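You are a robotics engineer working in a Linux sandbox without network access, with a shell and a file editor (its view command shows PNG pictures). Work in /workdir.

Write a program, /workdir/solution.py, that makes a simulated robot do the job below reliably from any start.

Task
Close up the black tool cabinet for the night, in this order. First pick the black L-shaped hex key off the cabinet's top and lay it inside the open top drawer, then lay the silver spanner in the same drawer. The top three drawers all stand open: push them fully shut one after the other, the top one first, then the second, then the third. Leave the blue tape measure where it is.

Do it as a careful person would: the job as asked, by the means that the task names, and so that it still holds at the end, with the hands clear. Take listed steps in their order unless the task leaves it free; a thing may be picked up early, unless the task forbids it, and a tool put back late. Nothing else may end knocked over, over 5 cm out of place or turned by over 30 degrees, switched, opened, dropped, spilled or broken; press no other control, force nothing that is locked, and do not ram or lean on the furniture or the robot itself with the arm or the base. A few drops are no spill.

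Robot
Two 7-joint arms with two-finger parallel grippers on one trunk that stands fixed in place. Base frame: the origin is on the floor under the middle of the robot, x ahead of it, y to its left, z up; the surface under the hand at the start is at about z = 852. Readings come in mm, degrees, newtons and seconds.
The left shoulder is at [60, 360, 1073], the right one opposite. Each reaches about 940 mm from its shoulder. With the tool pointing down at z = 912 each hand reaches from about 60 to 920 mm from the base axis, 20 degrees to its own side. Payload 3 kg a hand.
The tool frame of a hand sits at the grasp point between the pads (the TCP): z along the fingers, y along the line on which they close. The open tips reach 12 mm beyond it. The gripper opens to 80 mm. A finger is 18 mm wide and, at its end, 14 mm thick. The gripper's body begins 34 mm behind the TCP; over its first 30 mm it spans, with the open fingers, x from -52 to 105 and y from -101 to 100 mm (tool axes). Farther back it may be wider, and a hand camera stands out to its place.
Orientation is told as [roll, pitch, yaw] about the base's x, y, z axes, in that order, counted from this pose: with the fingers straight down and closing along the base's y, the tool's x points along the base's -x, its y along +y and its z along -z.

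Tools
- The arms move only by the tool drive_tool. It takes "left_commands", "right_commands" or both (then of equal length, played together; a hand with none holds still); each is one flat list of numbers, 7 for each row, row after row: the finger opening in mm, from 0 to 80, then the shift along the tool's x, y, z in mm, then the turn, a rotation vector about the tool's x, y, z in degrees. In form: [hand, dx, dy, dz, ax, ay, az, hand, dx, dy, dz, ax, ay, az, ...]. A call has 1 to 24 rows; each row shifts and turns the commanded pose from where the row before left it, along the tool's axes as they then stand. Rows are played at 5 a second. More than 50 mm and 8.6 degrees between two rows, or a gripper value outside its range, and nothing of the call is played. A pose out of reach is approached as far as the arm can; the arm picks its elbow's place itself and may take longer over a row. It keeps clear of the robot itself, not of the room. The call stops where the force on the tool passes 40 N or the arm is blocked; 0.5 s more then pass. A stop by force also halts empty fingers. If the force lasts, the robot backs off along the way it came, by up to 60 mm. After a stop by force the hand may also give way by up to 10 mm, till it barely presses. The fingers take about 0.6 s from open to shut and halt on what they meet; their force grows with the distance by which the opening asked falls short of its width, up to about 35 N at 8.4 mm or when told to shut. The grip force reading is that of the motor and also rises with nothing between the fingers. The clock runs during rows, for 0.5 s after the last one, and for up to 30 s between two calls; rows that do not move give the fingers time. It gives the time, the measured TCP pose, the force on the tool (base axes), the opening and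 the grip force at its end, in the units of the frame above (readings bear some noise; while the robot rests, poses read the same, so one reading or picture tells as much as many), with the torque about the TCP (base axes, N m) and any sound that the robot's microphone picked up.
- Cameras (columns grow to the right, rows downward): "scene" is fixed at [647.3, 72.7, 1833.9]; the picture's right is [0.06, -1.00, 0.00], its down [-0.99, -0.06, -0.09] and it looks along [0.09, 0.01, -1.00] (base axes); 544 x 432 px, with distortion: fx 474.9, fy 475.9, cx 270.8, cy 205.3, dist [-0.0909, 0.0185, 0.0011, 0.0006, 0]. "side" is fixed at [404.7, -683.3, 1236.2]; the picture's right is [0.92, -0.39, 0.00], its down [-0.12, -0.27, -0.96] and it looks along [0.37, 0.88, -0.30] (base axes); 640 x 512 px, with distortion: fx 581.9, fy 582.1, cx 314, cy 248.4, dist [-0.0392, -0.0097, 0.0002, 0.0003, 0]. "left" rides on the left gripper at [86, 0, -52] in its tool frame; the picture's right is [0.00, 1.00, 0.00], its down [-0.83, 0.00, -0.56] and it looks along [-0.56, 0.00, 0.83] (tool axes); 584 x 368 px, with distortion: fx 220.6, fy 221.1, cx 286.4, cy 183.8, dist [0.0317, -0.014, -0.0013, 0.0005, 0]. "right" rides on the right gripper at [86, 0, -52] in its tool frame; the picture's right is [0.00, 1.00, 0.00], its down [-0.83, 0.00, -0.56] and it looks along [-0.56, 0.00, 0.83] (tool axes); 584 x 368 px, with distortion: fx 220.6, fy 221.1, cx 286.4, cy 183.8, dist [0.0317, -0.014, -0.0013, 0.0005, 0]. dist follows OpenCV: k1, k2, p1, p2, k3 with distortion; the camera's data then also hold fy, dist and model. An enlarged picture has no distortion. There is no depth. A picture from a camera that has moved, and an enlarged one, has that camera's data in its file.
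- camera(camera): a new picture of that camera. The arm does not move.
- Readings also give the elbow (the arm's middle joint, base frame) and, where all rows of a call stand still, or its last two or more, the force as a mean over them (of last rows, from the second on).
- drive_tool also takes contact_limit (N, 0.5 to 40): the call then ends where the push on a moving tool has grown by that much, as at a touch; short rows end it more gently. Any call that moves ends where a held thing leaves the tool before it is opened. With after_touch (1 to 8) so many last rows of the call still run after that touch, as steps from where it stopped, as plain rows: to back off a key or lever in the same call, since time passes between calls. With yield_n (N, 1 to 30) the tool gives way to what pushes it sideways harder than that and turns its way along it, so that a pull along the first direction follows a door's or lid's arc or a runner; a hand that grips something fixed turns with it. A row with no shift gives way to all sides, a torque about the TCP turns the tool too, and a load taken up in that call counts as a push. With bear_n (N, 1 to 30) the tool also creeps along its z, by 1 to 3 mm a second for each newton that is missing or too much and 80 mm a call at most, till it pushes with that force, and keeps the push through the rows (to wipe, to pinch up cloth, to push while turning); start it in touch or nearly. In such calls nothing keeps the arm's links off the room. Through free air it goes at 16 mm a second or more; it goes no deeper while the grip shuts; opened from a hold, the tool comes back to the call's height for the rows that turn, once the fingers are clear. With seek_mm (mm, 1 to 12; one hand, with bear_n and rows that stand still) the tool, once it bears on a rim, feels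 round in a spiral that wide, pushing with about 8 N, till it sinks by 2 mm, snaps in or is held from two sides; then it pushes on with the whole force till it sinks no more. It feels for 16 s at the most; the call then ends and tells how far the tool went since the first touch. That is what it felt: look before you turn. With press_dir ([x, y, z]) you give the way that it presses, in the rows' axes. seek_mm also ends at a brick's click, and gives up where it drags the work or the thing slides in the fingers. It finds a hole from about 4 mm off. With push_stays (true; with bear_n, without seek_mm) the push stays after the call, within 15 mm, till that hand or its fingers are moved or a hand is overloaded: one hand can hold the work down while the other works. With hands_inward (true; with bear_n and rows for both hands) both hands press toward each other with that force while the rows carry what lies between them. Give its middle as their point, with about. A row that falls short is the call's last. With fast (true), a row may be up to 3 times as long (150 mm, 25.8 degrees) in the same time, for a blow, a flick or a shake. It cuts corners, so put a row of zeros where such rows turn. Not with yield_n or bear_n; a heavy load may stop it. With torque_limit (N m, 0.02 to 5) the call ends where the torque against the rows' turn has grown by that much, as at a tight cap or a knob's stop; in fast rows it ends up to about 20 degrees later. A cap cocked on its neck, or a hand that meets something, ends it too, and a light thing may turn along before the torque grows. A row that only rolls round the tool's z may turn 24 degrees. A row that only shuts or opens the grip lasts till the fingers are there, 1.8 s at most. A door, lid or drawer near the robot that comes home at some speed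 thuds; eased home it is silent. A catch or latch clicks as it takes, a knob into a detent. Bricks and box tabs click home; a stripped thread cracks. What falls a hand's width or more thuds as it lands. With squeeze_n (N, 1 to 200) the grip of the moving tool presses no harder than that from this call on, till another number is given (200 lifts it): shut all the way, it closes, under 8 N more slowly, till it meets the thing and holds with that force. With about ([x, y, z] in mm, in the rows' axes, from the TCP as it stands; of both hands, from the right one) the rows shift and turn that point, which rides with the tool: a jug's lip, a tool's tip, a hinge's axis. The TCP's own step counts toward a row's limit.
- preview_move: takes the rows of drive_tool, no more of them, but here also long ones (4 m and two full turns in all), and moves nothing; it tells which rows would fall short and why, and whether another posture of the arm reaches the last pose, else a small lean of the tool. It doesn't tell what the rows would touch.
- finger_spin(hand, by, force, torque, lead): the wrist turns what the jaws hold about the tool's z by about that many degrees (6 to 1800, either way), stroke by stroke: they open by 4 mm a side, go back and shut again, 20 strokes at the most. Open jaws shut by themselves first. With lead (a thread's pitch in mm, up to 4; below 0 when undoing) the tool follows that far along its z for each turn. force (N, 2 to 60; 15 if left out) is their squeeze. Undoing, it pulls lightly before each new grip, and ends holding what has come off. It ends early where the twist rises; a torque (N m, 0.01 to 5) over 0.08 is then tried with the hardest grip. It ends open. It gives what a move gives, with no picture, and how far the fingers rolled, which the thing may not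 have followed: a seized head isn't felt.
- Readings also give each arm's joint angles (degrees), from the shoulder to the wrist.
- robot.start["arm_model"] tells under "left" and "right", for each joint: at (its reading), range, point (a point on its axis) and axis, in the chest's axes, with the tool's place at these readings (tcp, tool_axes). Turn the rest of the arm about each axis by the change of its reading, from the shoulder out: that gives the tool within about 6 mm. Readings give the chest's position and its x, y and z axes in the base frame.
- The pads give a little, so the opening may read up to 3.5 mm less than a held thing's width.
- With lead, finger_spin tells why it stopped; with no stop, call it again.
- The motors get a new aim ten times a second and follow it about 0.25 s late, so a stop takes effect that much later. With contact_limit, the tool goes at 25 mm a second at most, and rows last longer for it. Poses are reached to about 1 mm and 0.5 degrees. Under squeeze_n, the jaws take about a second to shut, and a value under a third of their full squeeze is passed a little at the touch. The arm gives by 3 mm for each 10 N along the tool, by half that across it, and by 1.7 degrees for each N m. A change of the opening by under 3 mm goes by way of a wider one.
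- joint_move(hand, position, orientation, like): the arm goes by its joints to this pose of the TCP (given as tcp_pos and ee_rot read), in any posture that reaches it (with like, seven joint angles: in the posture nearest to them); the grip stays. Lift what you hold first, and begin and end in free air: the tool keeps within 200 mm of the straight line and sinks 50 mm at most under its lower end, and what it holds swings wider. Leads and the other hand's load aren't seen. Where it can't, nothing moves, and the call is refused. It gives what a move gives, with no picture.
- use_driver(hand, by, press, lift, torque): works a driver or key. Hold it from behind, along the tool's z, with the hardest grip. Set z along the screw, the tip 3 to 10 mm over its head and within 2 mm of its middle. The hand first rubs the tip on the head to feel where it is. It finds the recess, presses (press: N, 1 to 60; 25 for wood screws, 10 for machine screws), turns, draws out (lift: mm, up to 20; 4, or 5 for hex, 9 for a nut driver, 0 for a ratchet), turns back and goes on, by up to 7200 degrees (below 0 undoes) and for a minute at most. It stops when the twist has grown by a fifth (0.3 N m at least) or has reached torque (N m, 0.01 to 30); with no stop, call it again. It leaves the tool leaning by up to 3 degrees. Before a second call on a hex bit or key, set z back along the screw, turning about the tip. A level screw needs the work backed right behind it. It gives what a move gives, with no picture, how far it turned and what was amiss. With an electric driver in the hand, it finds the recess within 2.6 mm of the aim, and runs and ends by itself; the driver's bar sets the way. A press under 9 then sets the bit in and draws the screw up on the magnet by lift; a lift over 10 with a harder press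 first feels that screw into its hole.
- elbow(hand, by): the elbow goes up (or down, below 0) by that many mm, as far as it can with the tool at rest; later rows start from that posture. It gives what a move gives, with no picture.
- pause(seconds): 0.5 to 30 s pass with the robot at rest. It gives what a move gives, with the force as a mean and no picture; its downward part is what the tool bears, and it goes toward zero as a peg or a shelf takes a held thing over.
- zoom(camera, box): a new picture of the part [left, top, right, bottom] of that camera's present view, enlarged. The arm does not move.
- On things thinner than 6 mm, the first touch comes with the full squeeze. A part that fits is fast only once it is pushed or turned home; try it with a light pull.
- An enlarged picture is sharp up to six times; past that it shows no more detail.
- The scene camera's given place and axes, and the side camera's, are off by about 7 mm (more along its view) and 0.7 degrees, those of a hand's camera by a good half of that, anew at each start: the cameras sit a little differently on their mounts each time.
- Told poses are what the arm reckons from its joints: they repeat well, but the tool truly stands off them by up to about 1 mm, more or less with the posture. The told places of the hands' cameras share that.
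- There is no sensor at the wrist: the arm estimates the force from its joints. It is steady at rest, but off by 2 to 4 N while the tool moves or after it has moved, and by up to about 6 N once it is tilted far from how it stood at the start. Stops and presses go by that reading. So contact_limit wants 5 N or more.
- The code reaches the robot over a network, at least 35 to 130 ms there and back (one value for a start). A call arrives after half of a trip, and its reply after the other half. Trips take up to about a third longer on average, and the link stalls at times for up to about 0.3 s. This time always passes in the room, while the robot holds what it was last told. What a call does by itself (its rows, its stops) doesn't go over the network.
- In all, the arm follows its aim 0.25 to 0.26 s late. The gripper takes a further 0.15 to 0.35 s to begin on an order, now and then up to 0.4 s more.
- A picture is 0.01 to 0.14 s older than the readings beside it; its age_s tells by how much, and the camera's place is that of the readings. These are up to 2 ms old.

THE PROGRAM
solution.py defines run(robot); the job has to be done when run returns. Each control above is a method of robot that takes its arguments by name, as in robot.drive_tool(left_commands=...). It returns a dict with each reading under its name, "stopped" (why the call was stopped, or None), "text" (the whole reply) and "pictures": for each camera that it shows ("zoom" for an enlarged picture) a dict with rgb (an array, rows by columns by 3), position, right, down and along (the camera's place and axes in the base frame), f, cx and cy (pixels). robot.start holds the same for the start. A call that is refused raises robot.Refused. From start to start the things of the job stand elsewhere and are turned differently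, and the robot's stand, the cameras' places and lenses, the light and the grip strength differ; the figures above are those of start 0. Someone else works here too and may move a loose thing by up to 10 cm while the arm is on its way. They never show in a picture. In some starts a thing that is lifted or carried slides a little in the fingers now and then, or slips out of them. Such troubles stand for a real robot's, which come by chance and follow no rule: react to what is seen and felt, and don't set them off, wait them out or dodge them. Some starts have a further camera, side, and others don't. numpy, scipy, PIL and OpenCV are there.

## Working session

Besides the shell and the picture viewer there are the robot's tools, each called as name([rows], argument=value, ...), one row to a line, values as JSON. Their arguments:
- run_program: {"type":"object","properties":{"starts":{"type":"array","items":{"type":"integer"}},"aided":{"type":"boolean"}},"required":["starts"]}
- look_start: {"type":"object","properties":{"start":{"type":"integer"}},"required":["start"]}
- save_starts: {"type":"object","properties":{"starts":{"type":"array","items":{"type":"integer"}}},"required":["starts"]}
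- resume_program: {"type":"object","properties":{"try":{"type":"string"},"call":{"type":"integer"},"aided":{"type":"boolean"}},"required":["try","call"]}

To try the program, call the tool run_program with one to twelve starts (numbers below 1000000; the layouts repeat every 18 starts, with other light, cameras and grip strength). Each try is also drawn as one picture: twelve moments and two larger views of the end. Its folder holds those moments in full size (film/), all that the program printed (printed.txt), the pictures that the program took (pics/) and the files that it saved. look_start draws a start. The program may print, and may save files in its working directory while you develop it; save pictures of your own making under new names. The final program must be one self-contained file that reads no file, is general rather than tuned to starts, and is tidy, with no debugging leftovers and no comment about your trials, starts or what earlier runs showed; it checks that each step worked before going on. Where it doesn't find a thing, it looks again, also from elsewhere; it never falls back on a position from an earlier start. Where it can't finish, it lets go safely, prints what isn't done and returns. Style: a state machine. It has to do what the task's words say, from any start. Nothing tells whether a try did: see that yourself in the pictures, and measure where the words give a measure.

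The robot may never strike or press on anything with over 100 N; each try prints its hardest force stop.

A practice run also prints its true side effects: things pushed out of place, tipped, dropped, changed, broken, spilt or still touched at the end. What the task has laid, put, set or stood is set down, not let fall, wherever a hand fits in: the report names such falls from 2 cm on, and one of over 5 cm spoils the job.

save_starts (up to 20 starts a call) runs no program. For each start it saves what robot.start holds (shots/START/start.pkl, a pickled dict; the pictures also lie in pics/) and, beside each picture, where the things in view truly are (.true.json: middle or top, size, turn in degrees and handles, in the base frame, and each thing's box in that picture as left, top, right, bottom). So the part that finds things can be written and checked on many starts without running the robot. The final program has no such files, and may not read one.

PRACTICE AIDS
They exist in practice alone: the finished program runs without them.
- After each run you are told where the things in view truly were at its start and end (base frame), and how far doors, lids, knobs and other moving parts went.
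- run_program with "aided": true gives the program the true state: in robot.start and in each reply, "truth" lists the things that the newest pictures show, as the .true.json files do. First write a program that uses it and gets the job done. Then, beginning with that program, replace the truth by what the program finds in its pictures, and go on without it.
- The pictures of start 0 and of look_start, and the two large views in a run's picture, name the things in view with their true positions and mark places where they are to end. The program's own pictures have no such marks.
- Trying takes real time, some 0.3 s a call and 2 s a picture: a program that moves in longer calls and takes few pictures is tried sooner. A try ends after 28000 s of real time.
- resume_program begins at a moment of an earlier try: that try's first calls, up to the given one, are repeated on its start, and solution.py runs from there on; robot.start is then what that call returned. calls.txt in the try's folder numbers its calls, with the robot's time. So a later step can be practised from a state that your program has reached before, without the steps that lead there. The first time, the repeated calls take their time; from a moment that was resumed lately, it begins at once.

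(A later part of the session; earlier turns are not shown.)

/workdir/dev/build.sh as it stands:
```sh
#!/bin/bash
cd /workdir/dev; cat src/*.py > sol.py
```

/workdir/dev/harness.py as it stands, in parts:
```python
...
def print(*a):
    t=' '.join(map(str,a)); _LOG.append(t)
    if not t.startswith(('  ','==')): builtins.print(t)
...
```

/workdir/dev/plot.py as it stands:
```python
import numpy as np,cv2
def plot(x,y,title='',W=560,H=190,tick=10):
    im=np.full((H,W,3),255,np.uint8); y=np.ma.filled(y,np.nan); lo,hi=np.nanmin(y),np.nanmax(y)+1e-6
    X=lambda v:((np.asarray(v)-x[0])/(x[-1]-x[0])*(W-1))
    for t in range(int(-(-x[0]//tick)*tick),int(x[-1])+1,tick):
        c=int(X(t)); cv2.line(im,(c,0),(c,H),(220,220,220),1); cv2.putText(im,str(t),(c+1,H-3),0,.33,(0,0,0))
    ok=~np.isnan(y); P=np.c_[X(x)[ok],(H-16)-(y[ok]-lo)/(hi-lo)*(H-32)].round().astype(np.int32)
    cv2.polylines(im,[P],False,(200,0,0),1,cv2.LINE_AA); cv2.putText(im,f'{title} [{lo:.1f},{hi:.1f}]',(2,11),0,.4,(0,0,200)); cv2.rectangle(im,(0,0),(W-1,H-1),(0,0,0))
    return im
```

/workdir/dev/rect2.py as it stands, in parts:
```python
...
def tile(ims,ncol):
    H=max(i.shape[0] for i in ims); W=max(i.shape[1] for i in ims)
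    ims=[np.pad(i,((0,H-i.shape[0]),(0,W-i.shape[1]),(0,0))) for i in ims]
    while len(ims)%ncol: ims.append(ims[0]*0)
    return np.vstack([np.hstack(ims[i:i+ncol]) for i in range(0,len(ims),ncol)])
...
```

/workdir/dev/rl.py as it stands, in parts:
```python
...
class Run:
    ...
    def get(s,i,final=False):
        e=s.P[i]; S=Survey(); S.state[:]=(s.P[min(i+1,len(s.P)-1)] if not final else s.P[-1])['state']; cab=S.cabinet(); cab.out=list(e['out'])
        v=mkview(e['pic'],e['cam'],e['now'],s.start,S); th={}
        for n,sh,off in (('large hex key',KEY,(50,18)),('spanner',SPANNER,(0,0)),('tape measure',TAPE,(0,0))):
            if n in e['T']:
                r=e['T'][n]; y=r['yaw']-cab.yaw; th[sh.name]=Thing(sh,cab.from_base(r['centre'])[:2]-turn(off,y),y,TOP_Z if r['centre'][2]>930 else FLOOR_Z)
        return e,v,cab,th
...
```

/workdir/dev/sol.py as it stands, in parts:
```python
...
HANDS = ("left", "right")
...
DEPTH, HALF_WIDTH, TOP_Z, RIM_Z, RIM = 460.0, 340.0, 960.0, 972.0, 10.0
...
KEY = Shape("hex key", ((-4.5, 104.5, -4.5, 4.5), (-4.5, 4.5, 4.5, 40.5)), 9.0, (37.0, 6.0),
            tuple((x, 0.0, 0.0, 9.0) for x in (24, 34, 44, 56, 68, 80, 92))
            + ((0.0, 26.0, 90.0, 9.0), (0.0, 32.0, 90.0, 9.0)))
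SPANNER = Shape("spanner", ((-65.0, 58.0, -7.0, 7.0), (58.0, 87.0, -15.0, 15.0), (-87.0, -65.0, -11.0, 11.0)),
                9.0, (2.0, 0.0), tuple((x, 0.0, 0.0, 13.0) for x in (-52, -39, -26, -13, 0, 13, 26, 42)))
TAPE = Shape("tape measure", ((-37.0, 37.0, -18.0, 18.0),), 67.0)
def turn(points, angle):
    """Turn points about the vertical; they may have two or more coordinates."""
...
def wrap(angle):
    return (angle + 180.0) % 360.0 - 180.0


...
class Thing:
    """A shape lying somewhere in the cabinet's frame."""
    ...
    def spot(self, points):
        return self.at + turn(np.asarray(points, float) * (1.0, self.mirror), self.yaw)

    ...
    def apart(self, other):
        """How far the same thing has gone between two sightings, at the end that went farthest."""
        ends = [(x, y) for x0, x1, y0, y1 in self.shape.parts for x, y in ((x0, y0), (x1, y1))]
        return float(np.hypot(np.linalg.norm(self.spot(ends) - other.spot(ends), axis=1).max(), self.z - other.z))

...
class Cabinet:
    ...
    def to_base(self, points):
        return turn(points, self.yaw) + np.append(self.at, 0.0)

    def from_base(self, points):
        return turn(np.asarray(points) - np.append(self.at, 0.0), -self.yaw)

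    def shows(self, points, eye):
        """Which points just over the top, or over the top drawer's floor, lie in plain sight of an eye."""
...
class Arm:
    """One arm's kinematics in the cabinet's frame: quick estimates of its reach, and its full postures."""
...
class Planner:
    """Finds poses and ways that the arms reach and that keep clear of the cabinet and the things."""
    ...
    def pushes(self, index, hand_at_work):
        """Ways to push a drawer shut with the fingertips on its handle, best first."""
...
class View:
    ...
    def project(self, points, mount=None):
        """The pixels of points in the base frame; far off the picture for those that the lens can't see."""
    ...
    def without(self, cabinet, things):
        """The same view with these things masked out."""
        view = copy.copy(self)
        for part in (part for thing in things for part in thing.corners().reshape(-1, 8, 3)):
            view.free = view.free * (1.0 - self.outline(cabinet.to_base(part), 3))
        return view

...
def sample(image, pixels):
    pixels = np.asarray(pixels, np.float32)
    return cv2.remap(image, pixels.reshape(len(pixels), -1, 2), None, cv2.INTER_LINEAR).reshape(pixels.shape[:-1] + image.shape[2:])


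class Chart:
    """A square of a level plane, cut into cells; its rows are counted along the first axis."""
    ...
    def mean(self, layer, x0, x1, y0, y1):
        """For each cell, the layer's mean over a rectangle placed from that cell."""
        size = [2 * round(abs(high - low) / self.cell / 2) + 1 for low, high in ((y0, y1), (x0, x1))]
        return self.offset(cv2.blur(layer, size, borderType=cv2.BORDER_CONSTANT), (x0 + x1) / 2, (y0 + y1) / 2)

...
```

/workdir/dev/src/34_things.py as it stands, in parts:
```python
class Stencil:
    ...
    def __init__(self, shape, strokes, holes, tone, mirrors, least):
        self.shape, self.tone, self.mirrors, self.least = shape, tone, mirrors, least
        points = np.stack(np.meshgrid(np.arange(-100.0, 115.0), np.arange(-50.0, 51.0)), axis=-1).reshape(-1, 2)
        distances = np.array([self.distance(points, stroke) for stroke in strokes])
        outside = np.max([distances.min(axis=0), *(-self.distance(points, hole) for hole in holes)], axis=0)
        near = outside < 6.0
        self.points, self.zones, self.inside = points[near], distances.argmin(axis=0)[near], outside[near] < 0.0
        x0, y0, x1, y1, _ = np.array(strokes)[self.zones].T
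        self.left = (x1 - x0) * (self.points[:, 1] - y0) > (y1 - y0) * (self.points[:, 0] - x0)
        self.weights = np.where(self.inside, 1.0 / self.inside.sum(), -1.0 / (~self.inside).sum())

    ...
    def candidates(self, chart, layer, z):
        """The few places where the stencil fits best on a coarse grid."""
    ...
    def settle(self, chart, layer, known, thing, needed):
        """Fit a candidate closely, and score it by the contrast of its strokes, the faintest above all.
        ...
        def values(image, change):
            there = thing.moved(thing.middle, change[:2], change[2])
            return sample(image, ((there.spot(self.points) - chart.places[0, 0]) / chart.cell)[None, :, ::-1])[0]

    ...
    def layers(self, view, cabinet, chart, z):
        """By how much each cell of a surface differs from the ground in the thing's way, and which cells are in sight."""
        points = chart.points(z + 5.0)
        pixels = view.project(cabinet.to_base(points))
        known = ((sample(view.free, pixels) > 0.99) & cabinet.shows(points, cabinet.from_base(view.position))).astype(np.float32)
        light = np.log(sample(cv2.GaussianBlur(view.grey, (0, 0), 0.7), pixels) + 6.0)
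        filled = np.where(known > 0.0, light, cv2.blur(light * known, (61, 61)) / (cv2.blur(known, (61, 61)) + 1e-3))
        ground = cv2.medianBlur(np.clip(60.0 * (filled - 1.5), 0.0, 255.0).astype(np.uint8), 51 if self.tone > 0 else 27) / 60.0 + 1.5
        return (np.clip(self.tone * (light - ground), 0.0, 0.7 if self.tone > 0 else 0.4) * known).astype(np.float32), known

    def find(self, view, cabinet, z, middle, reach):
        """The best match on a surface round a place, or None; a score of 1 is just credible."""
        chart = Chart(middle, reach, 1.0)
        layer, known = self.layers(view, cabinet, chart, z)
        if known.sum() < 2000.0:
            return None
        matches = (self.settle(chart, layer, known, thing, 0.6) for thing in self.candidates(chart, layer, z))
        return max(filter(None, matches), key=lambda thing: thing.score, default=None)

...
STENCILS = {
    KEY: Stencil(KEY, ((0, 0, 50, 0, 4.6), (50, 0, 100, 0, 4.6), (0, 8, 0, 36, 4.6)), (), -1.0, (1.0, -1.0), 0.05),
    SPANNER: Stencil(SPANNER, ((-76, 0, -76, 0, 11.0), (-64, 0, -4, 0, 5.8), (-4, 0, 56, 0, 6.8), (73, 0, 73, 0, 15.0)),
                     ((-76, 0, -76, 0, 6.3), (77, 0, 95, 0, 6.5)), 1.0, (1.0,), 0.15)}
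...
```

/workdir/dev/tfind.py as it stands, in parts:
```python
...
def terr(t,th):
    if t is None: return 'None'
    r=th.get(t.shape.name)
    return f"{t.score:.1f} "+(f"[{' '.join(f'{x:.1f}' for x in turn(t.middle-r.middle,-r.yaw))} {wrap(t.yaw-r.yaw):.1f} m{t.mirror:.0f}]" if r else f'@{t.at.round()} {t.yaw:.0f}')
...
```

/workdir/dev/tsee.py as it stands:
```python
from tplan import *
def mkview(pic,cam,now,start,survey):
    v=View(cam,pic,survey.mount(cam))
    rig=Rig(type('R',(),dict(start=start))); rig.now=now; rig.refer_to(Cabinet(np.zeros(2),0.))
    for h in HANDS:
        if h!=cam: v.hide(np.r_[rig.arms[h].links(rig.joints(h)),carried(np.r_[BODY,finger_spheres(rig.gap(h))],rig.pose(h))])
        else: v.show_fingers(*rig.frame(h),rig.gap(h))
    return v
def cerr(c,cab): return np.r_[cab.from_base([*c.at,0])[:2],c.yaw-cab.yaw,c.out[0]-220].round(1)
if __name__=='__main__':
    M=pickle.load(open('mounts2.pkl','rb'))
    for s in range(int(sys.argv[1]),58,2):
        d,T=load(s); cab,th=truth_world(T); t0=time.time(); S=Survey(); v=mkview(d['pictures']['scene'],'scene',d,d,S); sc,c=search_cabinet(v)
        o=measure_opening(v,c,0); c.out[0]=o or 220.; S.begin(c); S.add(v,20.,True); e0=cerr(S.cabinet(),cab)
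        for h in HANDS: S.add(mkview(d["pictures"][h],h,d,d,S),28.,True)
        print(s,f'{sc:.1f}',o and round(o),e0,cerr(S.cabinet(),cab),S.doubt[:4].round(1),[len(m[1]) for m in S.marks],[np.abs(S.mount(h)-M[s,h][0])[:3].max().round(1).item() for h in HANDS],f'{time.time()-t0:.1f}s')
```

View /workdir/runs/007_start3/film.png

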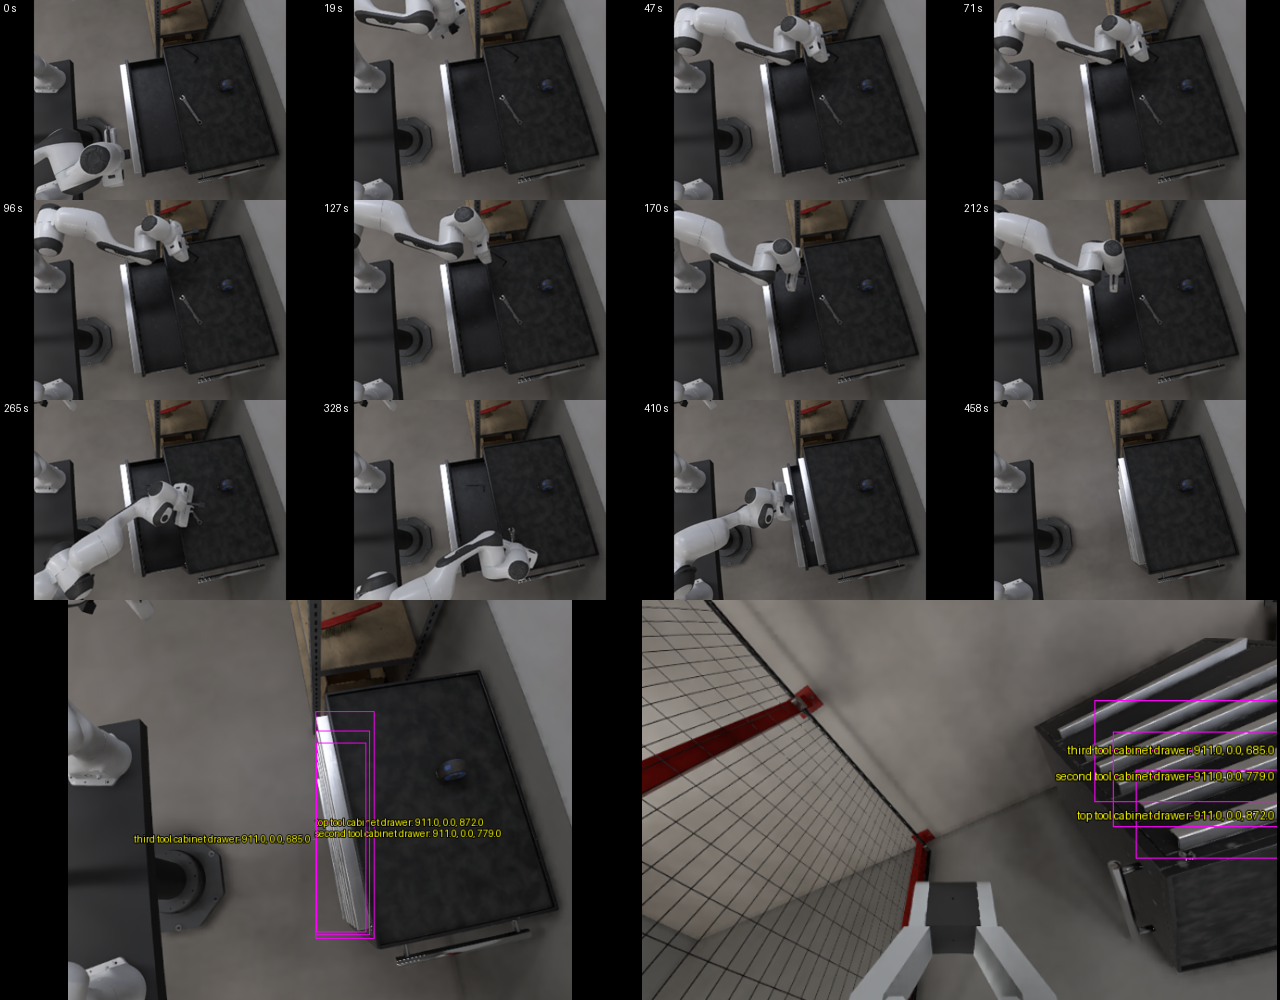

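```bash
cd /workdir/dev; cat rl.py; cat tfind.py; cat > t2.py <<'EOF'
from rl import *
for name,i in (('007_start4',13),('007_start5',9)):
    R=Run(name); e,v,c,T=R.get(i)
    c.out=[0,102,102]
    arms={h:Arm(h,R.start,c) for h in HANDS}
    th=[Thing({'hex key':KEY,'spanner':SPANNER,'tape measure':TAPE}[n],*x) for n,x in e['things'].items()]
    print(name,len(Planner(c,arms,th).pushes(1,'left')),len(Planner(c,arms,[t for t in th if t.z==TOP_Z]).pushes(1,'left')))
EOF
python3 t2.py
```

```text
from tfind import *
from rect2 import tile
from plot import plot
import glob
class Run:
    def __init__(s,name):
        s.dir=glob.glob(f'/workdir/runs/*{name}*')[0] if not name.startswith('/') else name
        D=pickle.load(open(s.dir+'/pics.pkl','rb')); s.start=D['start']; s.P=D['pics']
    def get(s,i,final=False):
        e=s.P[i]; S=Survey(); S.state[:]=(s.P[min(i+1,len(s.P)-1)] if not final else s.P[-1])['state']; cab=S.cabinet(); cab.out=list(e['out'])
        v=mkview(e['pic'],e['cam'],e['now'],s.start,S); th={}
        for n,sh,off in (('large hex key',KEY,(50,18)),('spanner',SPANNER,(0,0)),('tape measure',TAPE,(0,0))):
            if n in e['T']:
                r=e['T'][n]; y=r['yaw']-cab.yaw; th[sh.name]=Thing(sh,cab.from_base(r['centre'])[:2]-turn(off,y),y,TOP_Z if r['centre'][2]>930 else FLOOR_Z)
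        return e,v,cab,th
def pic(v,k=1,lab=''):
    im=cv2.resize(gam(v.rgb,.6)[:,:,::-1],None,fx=k,fy=k,interpolation=cv2.INTER_CUBIC); cv2.putText(im,lab,(3,14),0,.5,(0,255,255)); return im
def patch(v,cab,mid,z,reach=110,cell=.6,things=(),lab=''):
    ch=Chart(mid,reach,cell); px=v.project(cab.to_base(ch.points(z+5.))); im=gam(sample(v.rgb,px),.5)[:,:,::-1].copy()
    kn=(sample(v.free,px)>.99)&cab.shows(ch.points(z+5.),cab.from_base(v.position)); im[~kn,0]=np.minimum(255,im[~kn,0].astype(int)+50)
    for t,col in things:
        if t is None: continue
        for x0,x1,y0,y1 in t.shape.parts:
            P=((t.spot([(x0,y0),(x1,y0),(x1,y1),(x0,y1)])-ch.places[0,0])/cell)[:,::-1]
            for p in P: cv2.circle(im,tuple(np.round(p).astype(int)),2,col,-1)
    cv2.putText(im,lab,(3,14),0,.45,(0,255,255)); return im
if __name__=='__main__':
    R=Run(sys.argv[1]); cv2.imwrite('m1.png',tile([pic(R.get(int(i))[1],1,f"{i} {R.P[int(i)]['tag']}") for i in sys.argv[2:]],3))
from tsee import *
def terr(t,th):
    if t is None: return 'None'
    r=th.get(t.shape.name)
    return f"{t.score:.1f} "+(f"[{' '.join(f'{x:.1f}' for x in turn(t.middle-r.middle,-r.yaw))} {wrap(t.yaw-r.yaw):.1f} m{t.mirror:.0f}]" if r else f'@{t.at.round()} {t.yaw:.0f}')
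def scan(v,cab,z,mid,reach):
    out=[]; t=find_tape(v,cab); out.append(t)
    if t and t.score>1: v.free*=1-v.outline(cab.to_base(t.corners()),4)
    t=STENCILS[SPANNER].find(v,cab,z,mid,reach); out.append(t)
    if t and t.score>1:
        for k in range(3): v.free*=1-v.outline(cab.to_base(t.corners()[8*k:8*k+8]),3)
    out.append(STENCILS[KEY].find(v,cab,z,mid,reach)); return out
if __name__=='__main__':
    for s in range(int(sys.argv[1]),58,2):
        d,T=load(s); cab,th=truth_world(T); S=Survey(); v=mkview(d['pictures']['scene'],'scene',d,d,S); sc,c=search_cabinet(v)
        o=measure_opening(v,c,0); c.out[0]=o or 220.; S.begin(c); S.add(v,20.,True); t0=time.time()
        r=scan(v,S.cabinet(),TOP_Z,(230,0),340)
        print(s,' | '.join(terr(t,th) for t in r),f'{time.time()-t0:.1f}s')
007_start4 0 4
007_start5 0 4
```

```bash
cd /workdir/dev; cat > kp.py <<'EOF'
from rl import *
def upright(v,cab,t,cell=.5,dz=5.):
    xs,ys=np.arange(-25,125,cell),np.arange(-25,60,cell)
    P=np.stack(np.meshgrid(xs,ys),axis=-1); pts=np.dstack([t.spot(P),np.full(P.shape[:2],t.z+dz)])
    px=v.project(cab.to_base(pts)); g=sample(v.rgb,px); kn=(sample(v.free,px)>.99)&cab.shows(pts,cab.from_base(v.position))
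    m=np.median(g[kn]) if kn.any() else 40
    im=np.clip((np.log(g+6)-np.log(m+6))*170+110,0,255).astype(np.uint8)[:,:,::-1].copy(); im[~kn,0]=np.minimum(255,im[~kn,0].astype(int)+50)
    for p in [(-4.5,-4.5),(104.5,-4.5),(104.5,4.5),(4.5,40.5),(-4.5,40.5)]:
        cv2.circle(im,(int((p[0]+25)/cell),int((p[1]+25)/cell)),1,(0,255,0),-1)
    return im,kn.mean(),m
if __name__=='__main__':
    ims=[]
    for name in sys.argv[1:]:
        R=Run(name)
        for i in range(len(R.P)):
            if R.P[i]['tag'] not in('AIM','CONFIRM','RECOVER','SEEK'): continue
            e,v,c,T=R.get(i)
            if 'hex key' not in T or 'large hex key' not in e['seen']: continue
            t=T['hex key']; im,k,m=upright(v,c,t)
            if k<.3: continue
            d=c.from_base(v.position)-(*t.middle,t.z); dl=turn(d,-t.yaw)
            cv2.putText(im,f"{name[-2:]}.{i} {e['tag'][:3]} eye{dl.round().astype(int)} m{m:.0f}",(2,10),0,.36,(0,255,255)); ims.append(im)
    print(len(ims)); cv2.imwrite('m1.png',tile(ims[:40],5))
EOF
python3 kp.py 007_start0 007_start1 007_start2 007_start4 007_start5 007_start3
```

```text
54
```

View /workdir/dev/m1.png

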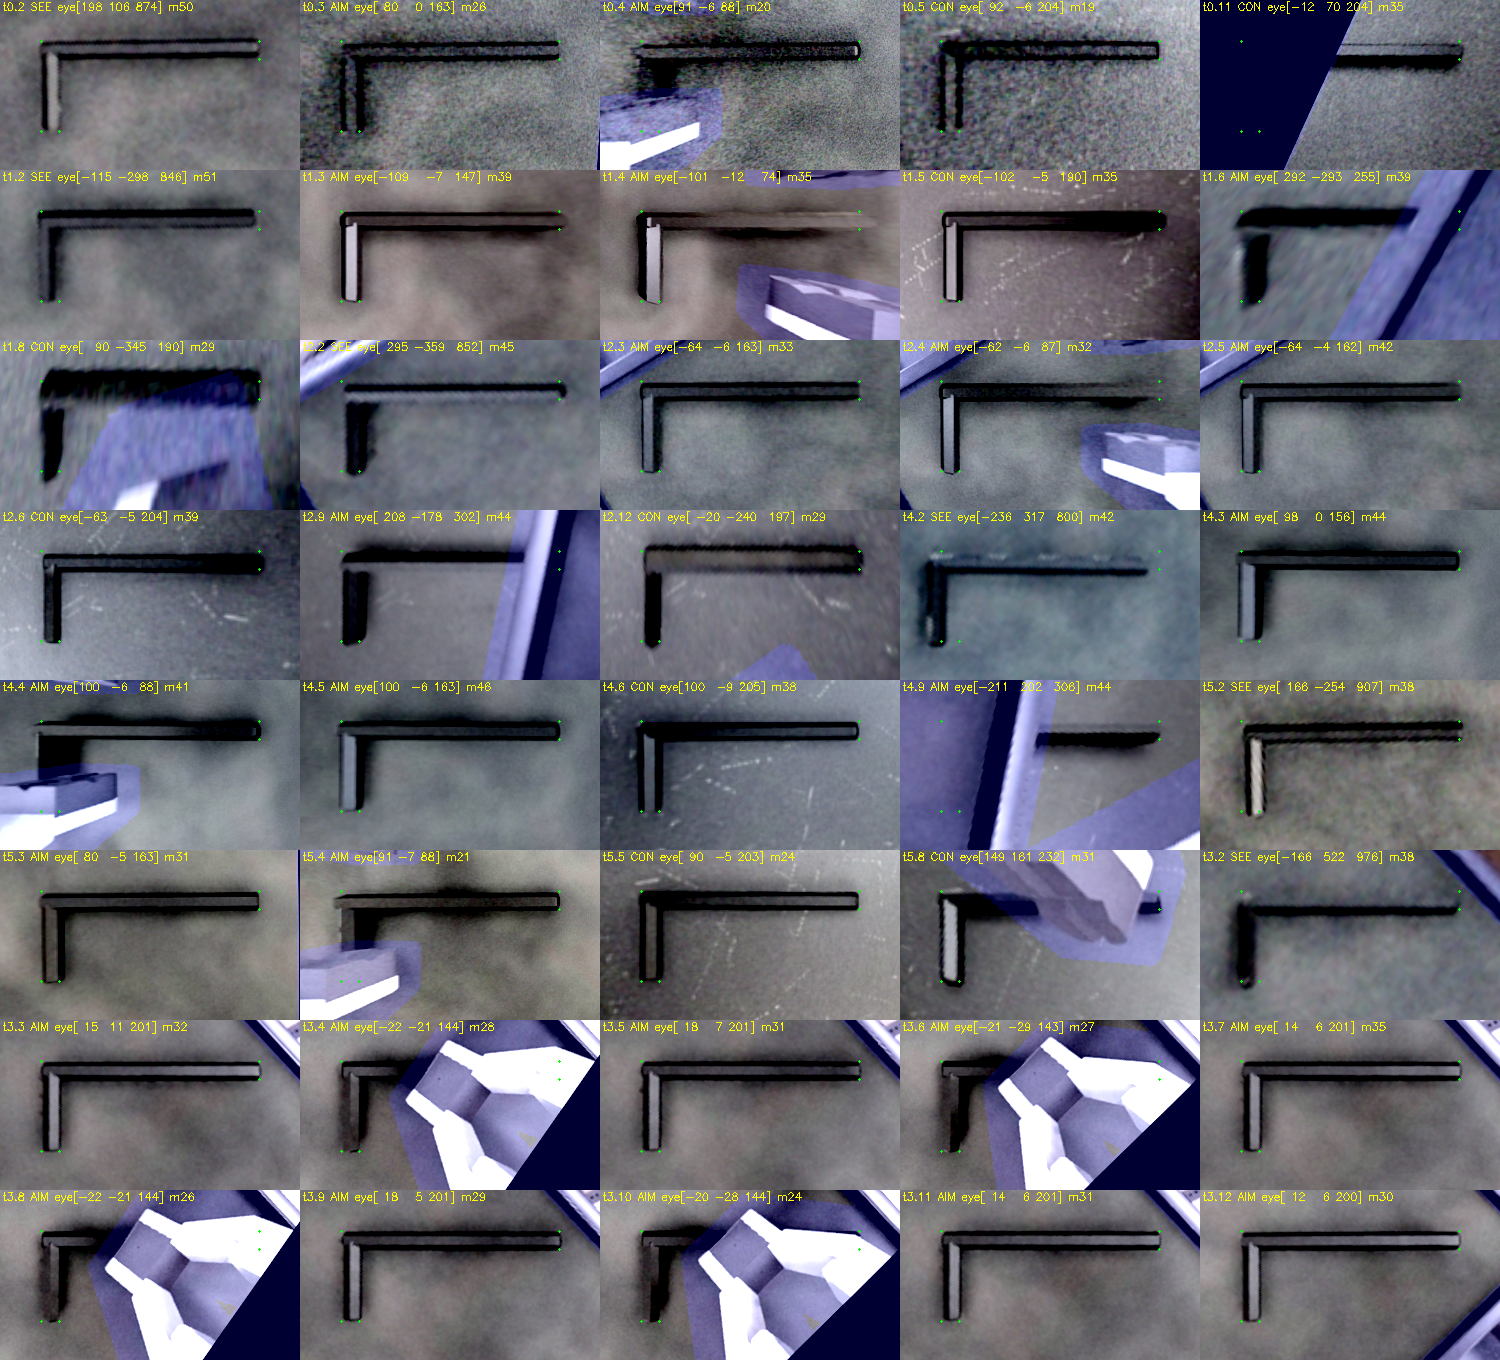

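```bash
cd /workdir/dev; cat > cases.py <<'EOF'
"""collect (view, cabinet, truth) cases from runs"""
from rl import *
def cases(names,tags=('AIM','CONFIRM','RECOVER','SEEK')):
    for name in names:
        R=Run(name)
        for i,e in enumerate(R.P):
            if e['tag'] not in tags: continue
            e,v,c,T=R.get(i); cam=e['cam']
            kind='scene' if cam=='scene' else 'above' if e['now'][cam+'_finger_gap']<70 else 'hover' if e['tag']!='CONFIRM' else 'laid'
            yield f"{name.split('_')[0]}s{name.split('start')[1]}.{i}",kind,e,v,c,T
def aimed(e,c,T):
    if e['cam']=='scene': return list(T.values())
    p=c.from_base(e['now'][e['cam']+'_tcp_pos'])
    ts=[t for t in T.values() if t.shape is not TAPE]
    return [min(ts,key=lambda t:np.linalg.norm([*(t.middle-p[:2]),.5*(t.z-p[2])]))]
EOF
cat > tk.py <<'EOF'
from cases import *
shape={'k':KEY,'s':SPANNER}[sys.argv[1]]; S=STENCILS[shape]
for lab,kind,e,v,c,T in cases(sys.argv[2:]):
    if shape.name not in T or not any(t.shape is shape for t in aimed(e,c,T)): continue
    t=T[shape.name]; v=v.without(c,[x for x in T.values() if x.shape is not shape and x.shape is not KEY])
    ch=Chart(t.middle,200. if kind!='scene' else 340.,1.); L,K=S.layers(v,c,ch,t.z)
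    ms=[m for m in (S.settle(ch,L,K,x,.6) for x in S.candidates(ch,L,t.z)) if m]; ms.sort(key=lambda m:-m.score)
    good=[m for m in ms if m.apart(t)<16]; bad=[m for m in ms if m.apart(t)>=16]
    th=S.settle(ch,L,K,t,.2)
    print(lab,kind,'|',terr(good[0],T) if good else None,'| false',terr(bad[0],T) if bad else None,'| from truth',terr(th,T))
EOF
python3 - <<'EOF'
import re
p='src/34_things.py'; s=open(p).read()
old=s[s.index("        filled = np.where"):s.index("    def find(self")]
new='''        light = np.where(known > 0.0, light, cv2.blur(light * known, (61, 61)) / (cv2.blur(known, (61, 61)) + 1e-3))
        if self.facet:
            disc = cv2.getStructuringElement(cv2.MORPH_ELLIPSE, (self.facet, self.facet))
            light = cv2.morphologyEx(cv2.GaussianBlur(light, (0, 0), 0.7), cv2.MORPH_OPEN, disc)
        ground = cv2.medianBlur(np.clip(60.0 * (light - 1.5), 0.0, 255.0).astype(np.uint8), 51 if self.tone > 0 else 35) / 60.0 + 1.5
        return (np.clip(self.tone * (light - ground), 0.0, 0.7 if self.tone > 0 else 0.5) * known).astype(np.float32), known

'''
s=s.replace(old,new).replace("self.shape, self.tone, self.mirrors, self.least = shape, tone, mirrors, least","self.shape, self.tone, self.mirrors, self.least = shape, tone, mirrors, least\n        self.facet = 9 if tone < 0 else 0")
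open(p,'w').write(s)
EOF
./build.sh; (python3 tk.py k 007_start0 007_start1 007_start2 > o1.txt & python3 tk.py k 007_start3 007_start4 007_start5 > o2.txt; wait); cat o1.txt o2.txt
```

```text
007s0.2 scene | 3.3 [-1.7 0.2 -0.3 m1] | false 1.9 [24.9 -11.8 179.9 m1] | from truth 3.3 [-1.7 0.2 -0.2 m1]
007s0.3 hover | 5.3 [1.9 0.6 -0.5 m1] | false 2.5 [26.1 -11.2 -180.0 m1] | from truth 5.2 [1.9 0.7 -0.5 m1]
007s0.4 above | 3.1 [5.6 0.9 -0.8 m1] | false 3.0 [20.0 -11.3 -0.8 m-1] | from truth 4.1 [5.8 0.8 -0.5 m1]
007s0.5 laid | 5.7 [0.3 -0.0 0.3 m1] | false 2.5 [26.0 -11.6 -179.3 m1] | from truth 5.7 [0.3 -0.0 0.3 m1]
007s1.2 scene | 4.3 [0.6 -1.9 -0.3 m1] | false 1.8 [-1.4 -13.9 -0.2 m-1] | from truth 4.3 [0.7 -1.9 -0.3 m1]
007s1.3 hover | 4.4 [-0.9 0.7 0.9 m1] | false 1.9 [24.3 -10.4 -178.5 m1] | from truth 4.4 [-0.9 0.7 0.9 m1]
007s1.4 above | 3.6 [-4.1 3.3 6.0 m1] | false 2.2 [17.9 5.8 -173.7 m-1] | from truth 3.6 [-4.1 3.3 5.9 m1]
007s1.5 laid | 6.6 [2.0 0.3 0.5 m1] | false 2.5 [2.4 -11.4 -0.0 m-1] | from truth 6.7 [2.0 0.3 0.4 m1]
007s2.2 scene | 4.5 [3.7 -0.7 -1.6 m1] | false 2.1 [3.9 -13.7 -0.5 m-1] | from truth 4.5 [3.7 -0.7 -1.6 m1]
007s2.3 hover | 5.4 [0.9 0.7 -0.2 m1] | false 4.2 [-0.7 -11.1 -0.3 m-1] | from truth 5.5 [0.8 0.8 -0.2 m1]
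007s2.4 above | 5.0 [-0.1 1.9 2.4 m1] | false 2.9 [22.7 3.1 -177.2 m-1] | from truth 5.0 [-0.1 1.9 2.4 m1]
007s2.5 hover | 5.3 [1.1 1.1 -0.0 m1] | false 4.2 [-0.6 -10.8 -0.1 m-1] | from truth 5.3 [1.2 1.1 0.0 m1]
007s2.6 laid | 7.9 [1.3 1.5 0.4 m1] | false 2.6 [1.7 -10.4 0.1 m-1] | from truth 8.0 [1.4 1.5 0.4 m1]
007s3.2 scene | 5.4 [-3.3 5.7 -0.2 m1] | false 1.9 [-3.5 -6.0 -0.8 m-1] | from truth 5.4 [-3.2 5.7 -0.2 m1]
007s3.3 hover | 4.8 [-0.8 0.6 0.3 m1] | false 2.5 [24.5 0.5 179.9 m-1] | from truth 4.8 [-0.7 0.6 0.4 m1]
007s3.4 above | 1.3 [-0.6 -4.2 -8.0 m1] | false 1.4 [-1.4 -25.2 -36.1 m-1] | from truth 1.6 [2.4 -2.4 -3.3 m1]
007s3.5 hover | 5.2 [-0.2 0.2 0.4 m1] | false 4.1 [25.6 -11.4 -179.2 m1] | from truth 5.1 [-0.3 0.1 0.4 m1]
007s3.6 above | 1.0 [1.5 -6.0 -7.2 m1] | false 1.1 [-31.6 42.4 -76.7 m1] | from truth 0.9 [4.8 -3.1 0.1 m1]
007s3.7 hover | 5.1 [0.1 0.4 0.5 m1] | false 4.2 [25.9 -11.2 -179.1 m1] | from truth 5.1 [0.1 0.3 0.4 m1]
007s3.8 above | 1.3 [-0.5 -4.5 -8.4 m1] | false 1.3 [5.2 -30.0 144.2 m1] | from truth 1.6 [2.4 -2.9 -3.8 m1]
007s3.9 hover | 5.2 [0.2 0.1 0.4 m1] | false 2.5 [25.6 -0.0 179.9 m-1] | from truth 5.2 [0.1 0.1 0.4 m1]
007s3.10 above | None | false 1.2 [-31.4 42.5 -77.2 m1] | from truth 1.1 [4.7 -3.2 -0.4 m1]
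007s3.11 hover | 5.1 [-0.3 0.1 0.4 m1] | false 4.3 [25.5 -11.5 -179.3 m1] | from truth 5.1 [-0.3 0.0 0.4 m1]
007s3.12 hover | 5.1 [-0.6 0.4 0.1 m1] | false 2.6 [-0.6 -11.4 -0.3 m-1] | from truth 5.1 [-0.5 0.4 0.0 m1]
007s3.13 hover | 5.4 [6.0 -0.1 0.5 m1] | false 2.1 [27.7 -11.8 -179.0 m1] | from truth 5.4 [5.9 -0.1 0.4 m1]
007s3.14 above | None | false 2.6 [12.7 -15.5 5.4 m-1] | from truth 1.8 [12.6 -3.0 4.7 m1]
007s3.15 hover | 5.3 [4.3 -0.1 0.4 m1] | false 2.1 [3.1 -12.3 0.8 m-1] | from truth 5.3 [4.3 -0.1 0.4 m1]
007s3.16 hover | 4.6 [2.9 -0.6 0.0 m1] | false 2.8 [26.4 -12.3 -179.4 m1] | from truth 4.6 [2.8 -0.6 0.1 m1]
007s3.17 hover | 4.5 [2.2 -0.2 0.0 m1] | false 2.8 [26.2 -11.9 -179.3 m1] | from truth 4.6 [2.2 -0.2 0.0 m1]
007s3.18 above | 6.6 [6.4 -1.1 1.5 m1] | false 3.9 [2.4 -13.0 1.1 m-1] | from truth 6.4 [6.3 -1.0 1.3 m1]
007s3.19 laid | 5.2 [1.9 -0.3 0.3 m1] | false 2.7 [26.5 -12.0 -179.3 m1] | from truth 5.2 [1.8 -0.4 0.3 m1]
007s4.2 scene | 4.3 [-7.4 5.1 0.6 m1] | false 1.6 [16.8 -6.3 -179.1 m1] | from truth 4.2 [-7.2 5.0 0.6 m1]
007s4.3 hover | 6.0 [6.0 -0.4 0.7 m1] | false 2.7 [26.5 -11.9 -178.8 m1] | from truth 6.0 [5.8 -0.4 0.7 m1]
007s4.4 above | 1.1 [1.9 -1.3 1.9 m1] | false 2.7 [23.0 -12.4 0.6 m-1] | from truth 1.1 [1.7 -1.2 1.8 m1]
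007s4.5 hover | 6.0 [6.7 -0.4 0.7 m1] | false 2.6 [26.9 -11.8 -178.8 m1] | from truth 6.0 [6.5 -0.3 0.6 m1]
007s4.6 laid | 5.2 [1.0 0.3 0.1 m1] | false 2.7 [0.0 -11.5 -0.2 m-1] | from truth 5.2 [1.0 0.3 0.0 m1]
007s5.2 scene | 3.6 [0.1 0.6 -0.4 m1] | false 2.4 [26.8 -11.5 179.7 m1] | from truth 3.6 [0.1 0.6 -0.5 m1]
007s5.3 hover | 4.7 [3.0 1.1 -0.1 m1] | false 2.4 [25.7 -10.5 -179.1 m1] | from truth 4.6 [3.0 1.0 -0.2 m1]
007s5.4 above | 3.3 [6.5 1.0 -0.4 m1] | false 3.1 [17.0 -11.0 -0.4 m-1] | from truth 4.6 [6.1 1.0 -0.5 m1]
007s5.5 laid | 6.7 [-0.1 0.1 0.5 m1] | false 2.6 [25.2 -11.3 -178.9 m1] | from truth 6.8 [-0.0 0.2 0.5 m1]
```

```bash
cd /workdir/dev; cat > moves.py <<'EOF'
from rl import *
for name in sys.argv[1:]:
    R=Run(name); last={}
    for i,e in enumerate(R.P):
        for n in ('large hex key','spanner','tape measure'):
            if n in e['seen']:
                t=e['T'][n]; p=np.array(t['centre'])
                if n in last and np.linalg.norm(p-last[n][0])>2: print(name,n,f'pic{last[n][2]}->{i}',e['tag'],(p-last[n][0]).round(),round(wrap(t['yaw']-last[n][1])))
                last[n]=(p,t['yaw'],i)
EOF
python3 moves.py 007_start{0,1,2,3,4,5} 006_start1; (python3 tk.py s 007_start0 007_start1 007_start2 > o1.txt & python3 tk.py s 007_start3 007_start4 007_start5 > o2.txt; wait); cat o1.txt o2.txt | cut -c1-150
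```

```text
007_start0 large hex key pic4->5 CONFIRM [ -82. -173. -108.] 6
007_start0 spanner pic7->8 AIM [-90.  42.   0.] -9
007_start0 spanner pic10->11 CONFIRM [-150. -186. -108.] 4
007_start0 large hex key pic11->12 SHUT [156. 156.   0.] 0
007_start0 spanner pic11->12 SHUT [157. 156.   0.] 0
007_start1 large hex key pic4->5 CONFIRM [-175.    6. -108.] 23
007_start1 spanner pic7->8 CONFIRM [-175.   20. -108.] -25
007_start1 large hex key pic8->9 SHUT [221.   0.   0.] 0
007_start1 spanner pic8->9 SHUT [220.   0.   0.] 0
007_start2 large hex key pic5->6 CONFIRM [-139.  -68. -108.] 47
007_start2 spanner pic8->9 AIM [-107.  -98.    0.] 3
007_start2 spanner pic11->12 CONFIRM [-223.   31. -108.] 31
007_start2 large hex key pic12->13 SHUT [221.   0.   0.] 0
007_start2 spanner pic12->13 SHUT [221.   0.   0.] 0
007_start3 large hex key pic11->12 AIM [-71. -13.   0.] 1
007_start3 large hex key pic15->16 RECOVER [-141. -113. -108.] 33
007_start3 large hex key pic18->19 CONFIRM [-1.  4.  0.] 1
007_start3 spanner pic21->22 AIM [ -26. -170.    0.] -14
007_start3 spanner pic24->25 AIM [17. -3.  0.] -9
007_start3 spanner pic26->27 AIM [-17.  -2.   0.] -5
007_start3 spanner pic29->30 CONFIRM [-139.   54. -108.] -41
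007_start3 large hex key pic30->31 SHUT [220.   0.   0.] 0
007_start3 spanner pic30->31 SHUT [221.   0.   0.] 0
007_start4 large hex key pic5->6 CONFIRM [-165.   -9. -108.] 61
007_start4 spanner pic8->9 AIM [-84. -89.   0.] 15
007_start4 spanner pic11->12 CONFIRM [-205.   13. -108.] -18
007_start4 large hex key pic12->13 SHUT [221.   0.   0.] 0
007_start4 spanner pic12->13 SHUT [221.   0.   0.] 0
007_start5 large hex key pic4->5 CONFIRM [-161.  287. -108.] -32
007_start5 spanner pic7->8 CONFIRM [  15.  211. -108.] -66
007_start5 large hex key pic8->9 SHUT [ 157. -156.    0.] 0
007_start5 spanner pic8->9 SHUT [ 156. -157.    0.] 0
006_start1 large hex key pic4->5 CONFIRM [-175.    7. -108.] 23
006_start1 spanner pic7->8 CONFIRM [-174.   20. -108.] -25
006_start1 large hex key pic8->9 SHUT [221.   0.   0.] 0
006_start1 spanner pic8->9 SHUT [221.   0.   0.] 0
007s0.2 scene | 3.1 [1.1 2.2 -0.2 m1] | false 1.6 [-2.5 2.6 180.0 m1] | from truth 3.0 [0.9 2.1 -0.1 m1]
007s0.6 hover | 3.1 [-0.6 0.0 -0.5 m1] | false 1.7 [-3.9 -0.4 178.6 m1] | from truth 3.1 [-1.2 0.1 -0.4 m1]
007s0.7 above | 1.8 [-1.6 -0.6 -0.2 m1] | false 0.5 [86.8 -11.8 167.6 m1] | from truth 2.4 [-1.6 -0.3 -0.3 m1]
007s0.8 hover | 3.0 [-1.3 -0.4 -0.2 m1] | false 1.7 [-4.4 -0.8 179.1 m1] | from truth 3.0 [-1.7 -0.4 -0.1 m1]
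007s0.9 hover | 1.5 [-1.7 -0.2 0.1 m1] | false 1.2 [-5.6 -1.0 178.2 m1] | from truth 1.5 [-2.1 -0.3 0.2 m1]
007s0.10 above | 1.3 [2.3 -0.7 -0.6 m1] | false 0.9 [-5.8 -1.3 177.9 m1] | from truth 1.2 [-2.1 -0.5 0.0 m1]
007s0.11 laid | 1.4 [-3.1 -1.0 0.4 m1] | false 1.3 [-5.8 -0.5 -179.7 m1] | from truth 1.4 [-2.8 -1.0 0.3 m1]
007s1.2 scene | 3.0 [0.5 5.4 -0.5 m1] | false 1.7 [-3.3 5.8 179.2 m1] | from truth 3.0 [0.4 5.4 -0.5 m1]
007s1.6 hover | 3.1 [1.0 -0.3 -0.6 m1] | false 1.7 [-2.8 -0.9 178.0 m1] | from truth 3.1 [1.0 -0.3 -0.5 m1]
007s1.7 above | 3.0 [1.0 -0.8 -0.8 m1] | false 1.7 [-3.0 -1.3 177.7 m1] | from truth 2.9 [0.8 -0.8 -0.8 m1]
007s1.8 laid | 2.0 [-2.1 0.5 -0.4 m1] | false 1.6 [-7.6 0.7 -179.8 m1] | from truth 2.5 [-1.7 0.5 -0.4 m1]
007s2.2 scene | 3.0 [1.8 -2.2 0.1 m1] | false 1.6 [-3.0 -3.4 178.7 m1] | from truth 3.0 [1.8 -2.2 0.0 m1]
007s2.7 hover | 2.9 [0.1 0.2 0.2 m1] | false 1.7 [-3.5 -0.6 178.9 m1] | from truth 2.9 [-0.3 0.2 0.2 m1]
007s2.8 above | None | false 0.9 [16.5 -0.6 -3.0 m1] | from truth 2.8 [-0.7 -0.2 1.1 m1]
007s2.9 hover | 2.8 [-0.6 -0.6 -0.5 m1] | false 1.6 [-4.2 -1.3 178.1 m1] | from truth 2.7 [-1.2 -0.6 -0.4 m1]
007s2.10 hover | 2.9 [-0.1 -0.5 -0.4 m1] | false 1.6 [-4.2 -1.1 178.4 m1] | from truth 2.9 [-0.1 -0.5 -0.5 m1]
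007s2.11 above | 3.0 [-0.3 -0.4 -0.4 m1] | false 1.6 [-4.2 -1.0 178.2 m1] | from truth 3.0 [-0.2 -0.5 -0.4 m1]
007s2.12 laid | 2.5 [0.5 -0.1 -0.4 m1] | false 1.4 [-5.8 -0.1 179.9 m1] | from truth 2.5 [0.5 -0.1 -0.4 m1]
007s3.2 scene | 3.3 [-2.3 0.4 0.7 m1] | false 1.8 [-6.3 0.5 -179.4 m1] | from truth 3.3 [-2.6 0.4 0.8 m1]
007s3.20 hover | 3.2 [-1.1 -1.0 0.3 m1] | false 1.7 [-4.4 -1.5 179.1 m1] | from truth 3.2 [-1.1 -1.0 0.3 m1]
007s3.21 above | None | false 0.5 [-89.5 -6.2 7.6 m1] | from truth 2.2 [-1.2 -1.8 -1.2 m1]
007s3.22 hover | 3.0 [-0.6 -0.2 -0.1 m1] | false 1.7 [-3.7 -0.9 178.3 m1] | from truth 3.0 [-0.6 -0.2 -0.1 m1]
007s3.23 hover | 3.0 [0.7 0.4 0.2 m1] | false 1.6 [-4.4 0.3 179.0 m1] | from truth 3.0 [0.8 0.4 0.2 m1]
007s3.24 above | 2.4 [-0.4 1.2 0.5 m1] | false 1.7 [-5.4 1.7 -179.5 m1] | from truth 2.4 [-0.5 1.2 0.4 m1]
007s3.25 hover | 3.1 [-0.0 0.0 0.2 m1] | false 1.7 [-4.9 0.6 179.5 m1] | from truth 3.1 [-0.0 0.4 0.4 m1]
007s3.26 above | 2.4 [-0.7 0.4 0.3 m1] | false 1.6 [-7.0 1.1 -179.9 m1] | from truth 2.4 [-0.9 0.4 0.2 m1]
007s3.27 hover | 3.1 [1.5 -0.3 -0.2 m1] | false 1.6 [-4.0 -0.5 178.5 m1] | from truth 2.9 [0.6 -0.3 -0.1 m1]
007s3.28 hover | 3.0 [1.2 0.0 -0.4 m1] | false 1.4 [-3.1 -0.6 178.0 m1] | from truth 2.9 [0.7 -0.0 -0.4 m1]
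007s3.29 above | 2.5 [1.3 0.3 -0.3 m1] | false 1.4 [-6.0 0.6 -179.7 m1] | from truth 2.5 [0.5 0.2 -0.2 m1]
007s3.30 laid | 2.0 [-1.1 0.2 0.0 m1] | false 1.2 [-6.3 0.1 -179.4 m1] | from truth 2.5 [-1.1 0.2 0.0 m1]
007s4.2 scene | 2.1 [4.3 -5.2 -0.0 m1] | false 1.5 [0.8 -7.5 177.9 m1] | from truth 2.1 [4.2 -5.2 -0.0 m1]
007s4.7 hover | 3.2 [-0.5 -0.5 -0.0 m1] | false 1.6 [-3.9 -1.4 178.3 m1] | from truth 3.2 [-0.5 -0.5 -0.0 m1]
007s4.8 above | None | false 0.5 [60.6 -5.4 174.1 m1] | from truth 2.4 [0.4 -1.2 0.8 m1]
007s4.9 hover | 2.9 [-0.5 -0.2 0.5 m1] | false 1.6 [-3.4 -1.1 179.0 m1] | from truth 2.9 [-0.5 -0.2 0.6 m1]
007s4.10 hover | 2.6 [2.1 -1.4 0.6 m1] | false 1.6 [-1.4 -1.9 179.4 m1] | from truth 2.6 [2.1 -1.5 0.7 m1]
007s4.11 above | 2.7 [2.0 -1.5 0.4 m1] | false 1.7 [-1.5 -1.7 180.0 m1] | from truth 2.7 [2.0 -1.5 0.5 m1]
007s4.12 laid | 2.2 [0.2 -2.7 -0.6 m1] | false 1.7 [-4.0 -2.9 178.6 m1] | from truth 2.2 [0.1 -2.6 -0.6 m1]
007s5.2 scene | 2.4 [-0.5 -3.3 -0.8 m1] | false 1.7 [-4.3 -3.0 -179.8 m1] | from truth 2.4 [-0.4 -3.2 -0.7 m1]
007s5.6 hover | 3.2 [-1.9 -0.9 -0.7 m1] | false 1.8 [-5.7 -1.8 177.9 m1] | from truth 3.2 [-1.9 -0.9 -0.7 m1]
007s5.7 above | 1.9 [-0.4 -1.1 -0.1 m1] | false 1.1 [-4.5 -1.6 177.7 m1] | from truth 2.4 [-0.4 -1.1 -0.0 m1]
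007s5.8 laid | 1.7 [-0.5 -0.7 -0.3 m1] | false 1.4 [-3.5 -1.5 177.7 m1] | from truth 1.7 [-0.4 -0.7 -0.3 m1]
```

```bash
cd /workdir/dev; cat > sp.py <<'EOF'
from cases import *
def upright(v,cab,t,cell=.7,dz=5.):
    xs,ys=np.arange(-105,105,cell),np.arange(-35,35,cell)
    P=np.stack(np.meshgrid(xs,ys),axis=-1); pts=np.dstack([t.spot(P),np.full(P.shape[:2],t.z+dz)])
    px=v.project(cab.to_base(pts)); g=sample(v.rgb,px); kn=(sample(v.free,px)>.99)&cab.shows(pts,cab.from_base(v.position))
    m=np.median(g[kn]) if kn.any() else 40
    im=np.clip((np.log(g+6)-np.log(m+6))*110+90,0,255).astype(np.uint8)[:,:,::-1].copy(); im[~kn,0]=np.minimum(255,im[~kn,0].astype(int)+50)
    return im,kn.mean(),m
ims=[]
for lab,kind,e,v,c,T in cases(sys.argv[1:]):
    if 'spanner' not in T or not any(t.shape is SPANNER for t in aimed(e,c,T)): continue
    im,k,m=upright(v,c,T['spanner']); cv2.putText(im,f"{lab} {kind} m{m:.0f}",(2,10),0,.36,(0,255,255)); ims.append(im)
print(len(ims)); cv2.imwrite('m1.png',tile(ims[:50],5))
EOF
python3 sp.py 007_start{0,1,2,3,4,5}
```

```text
41
```

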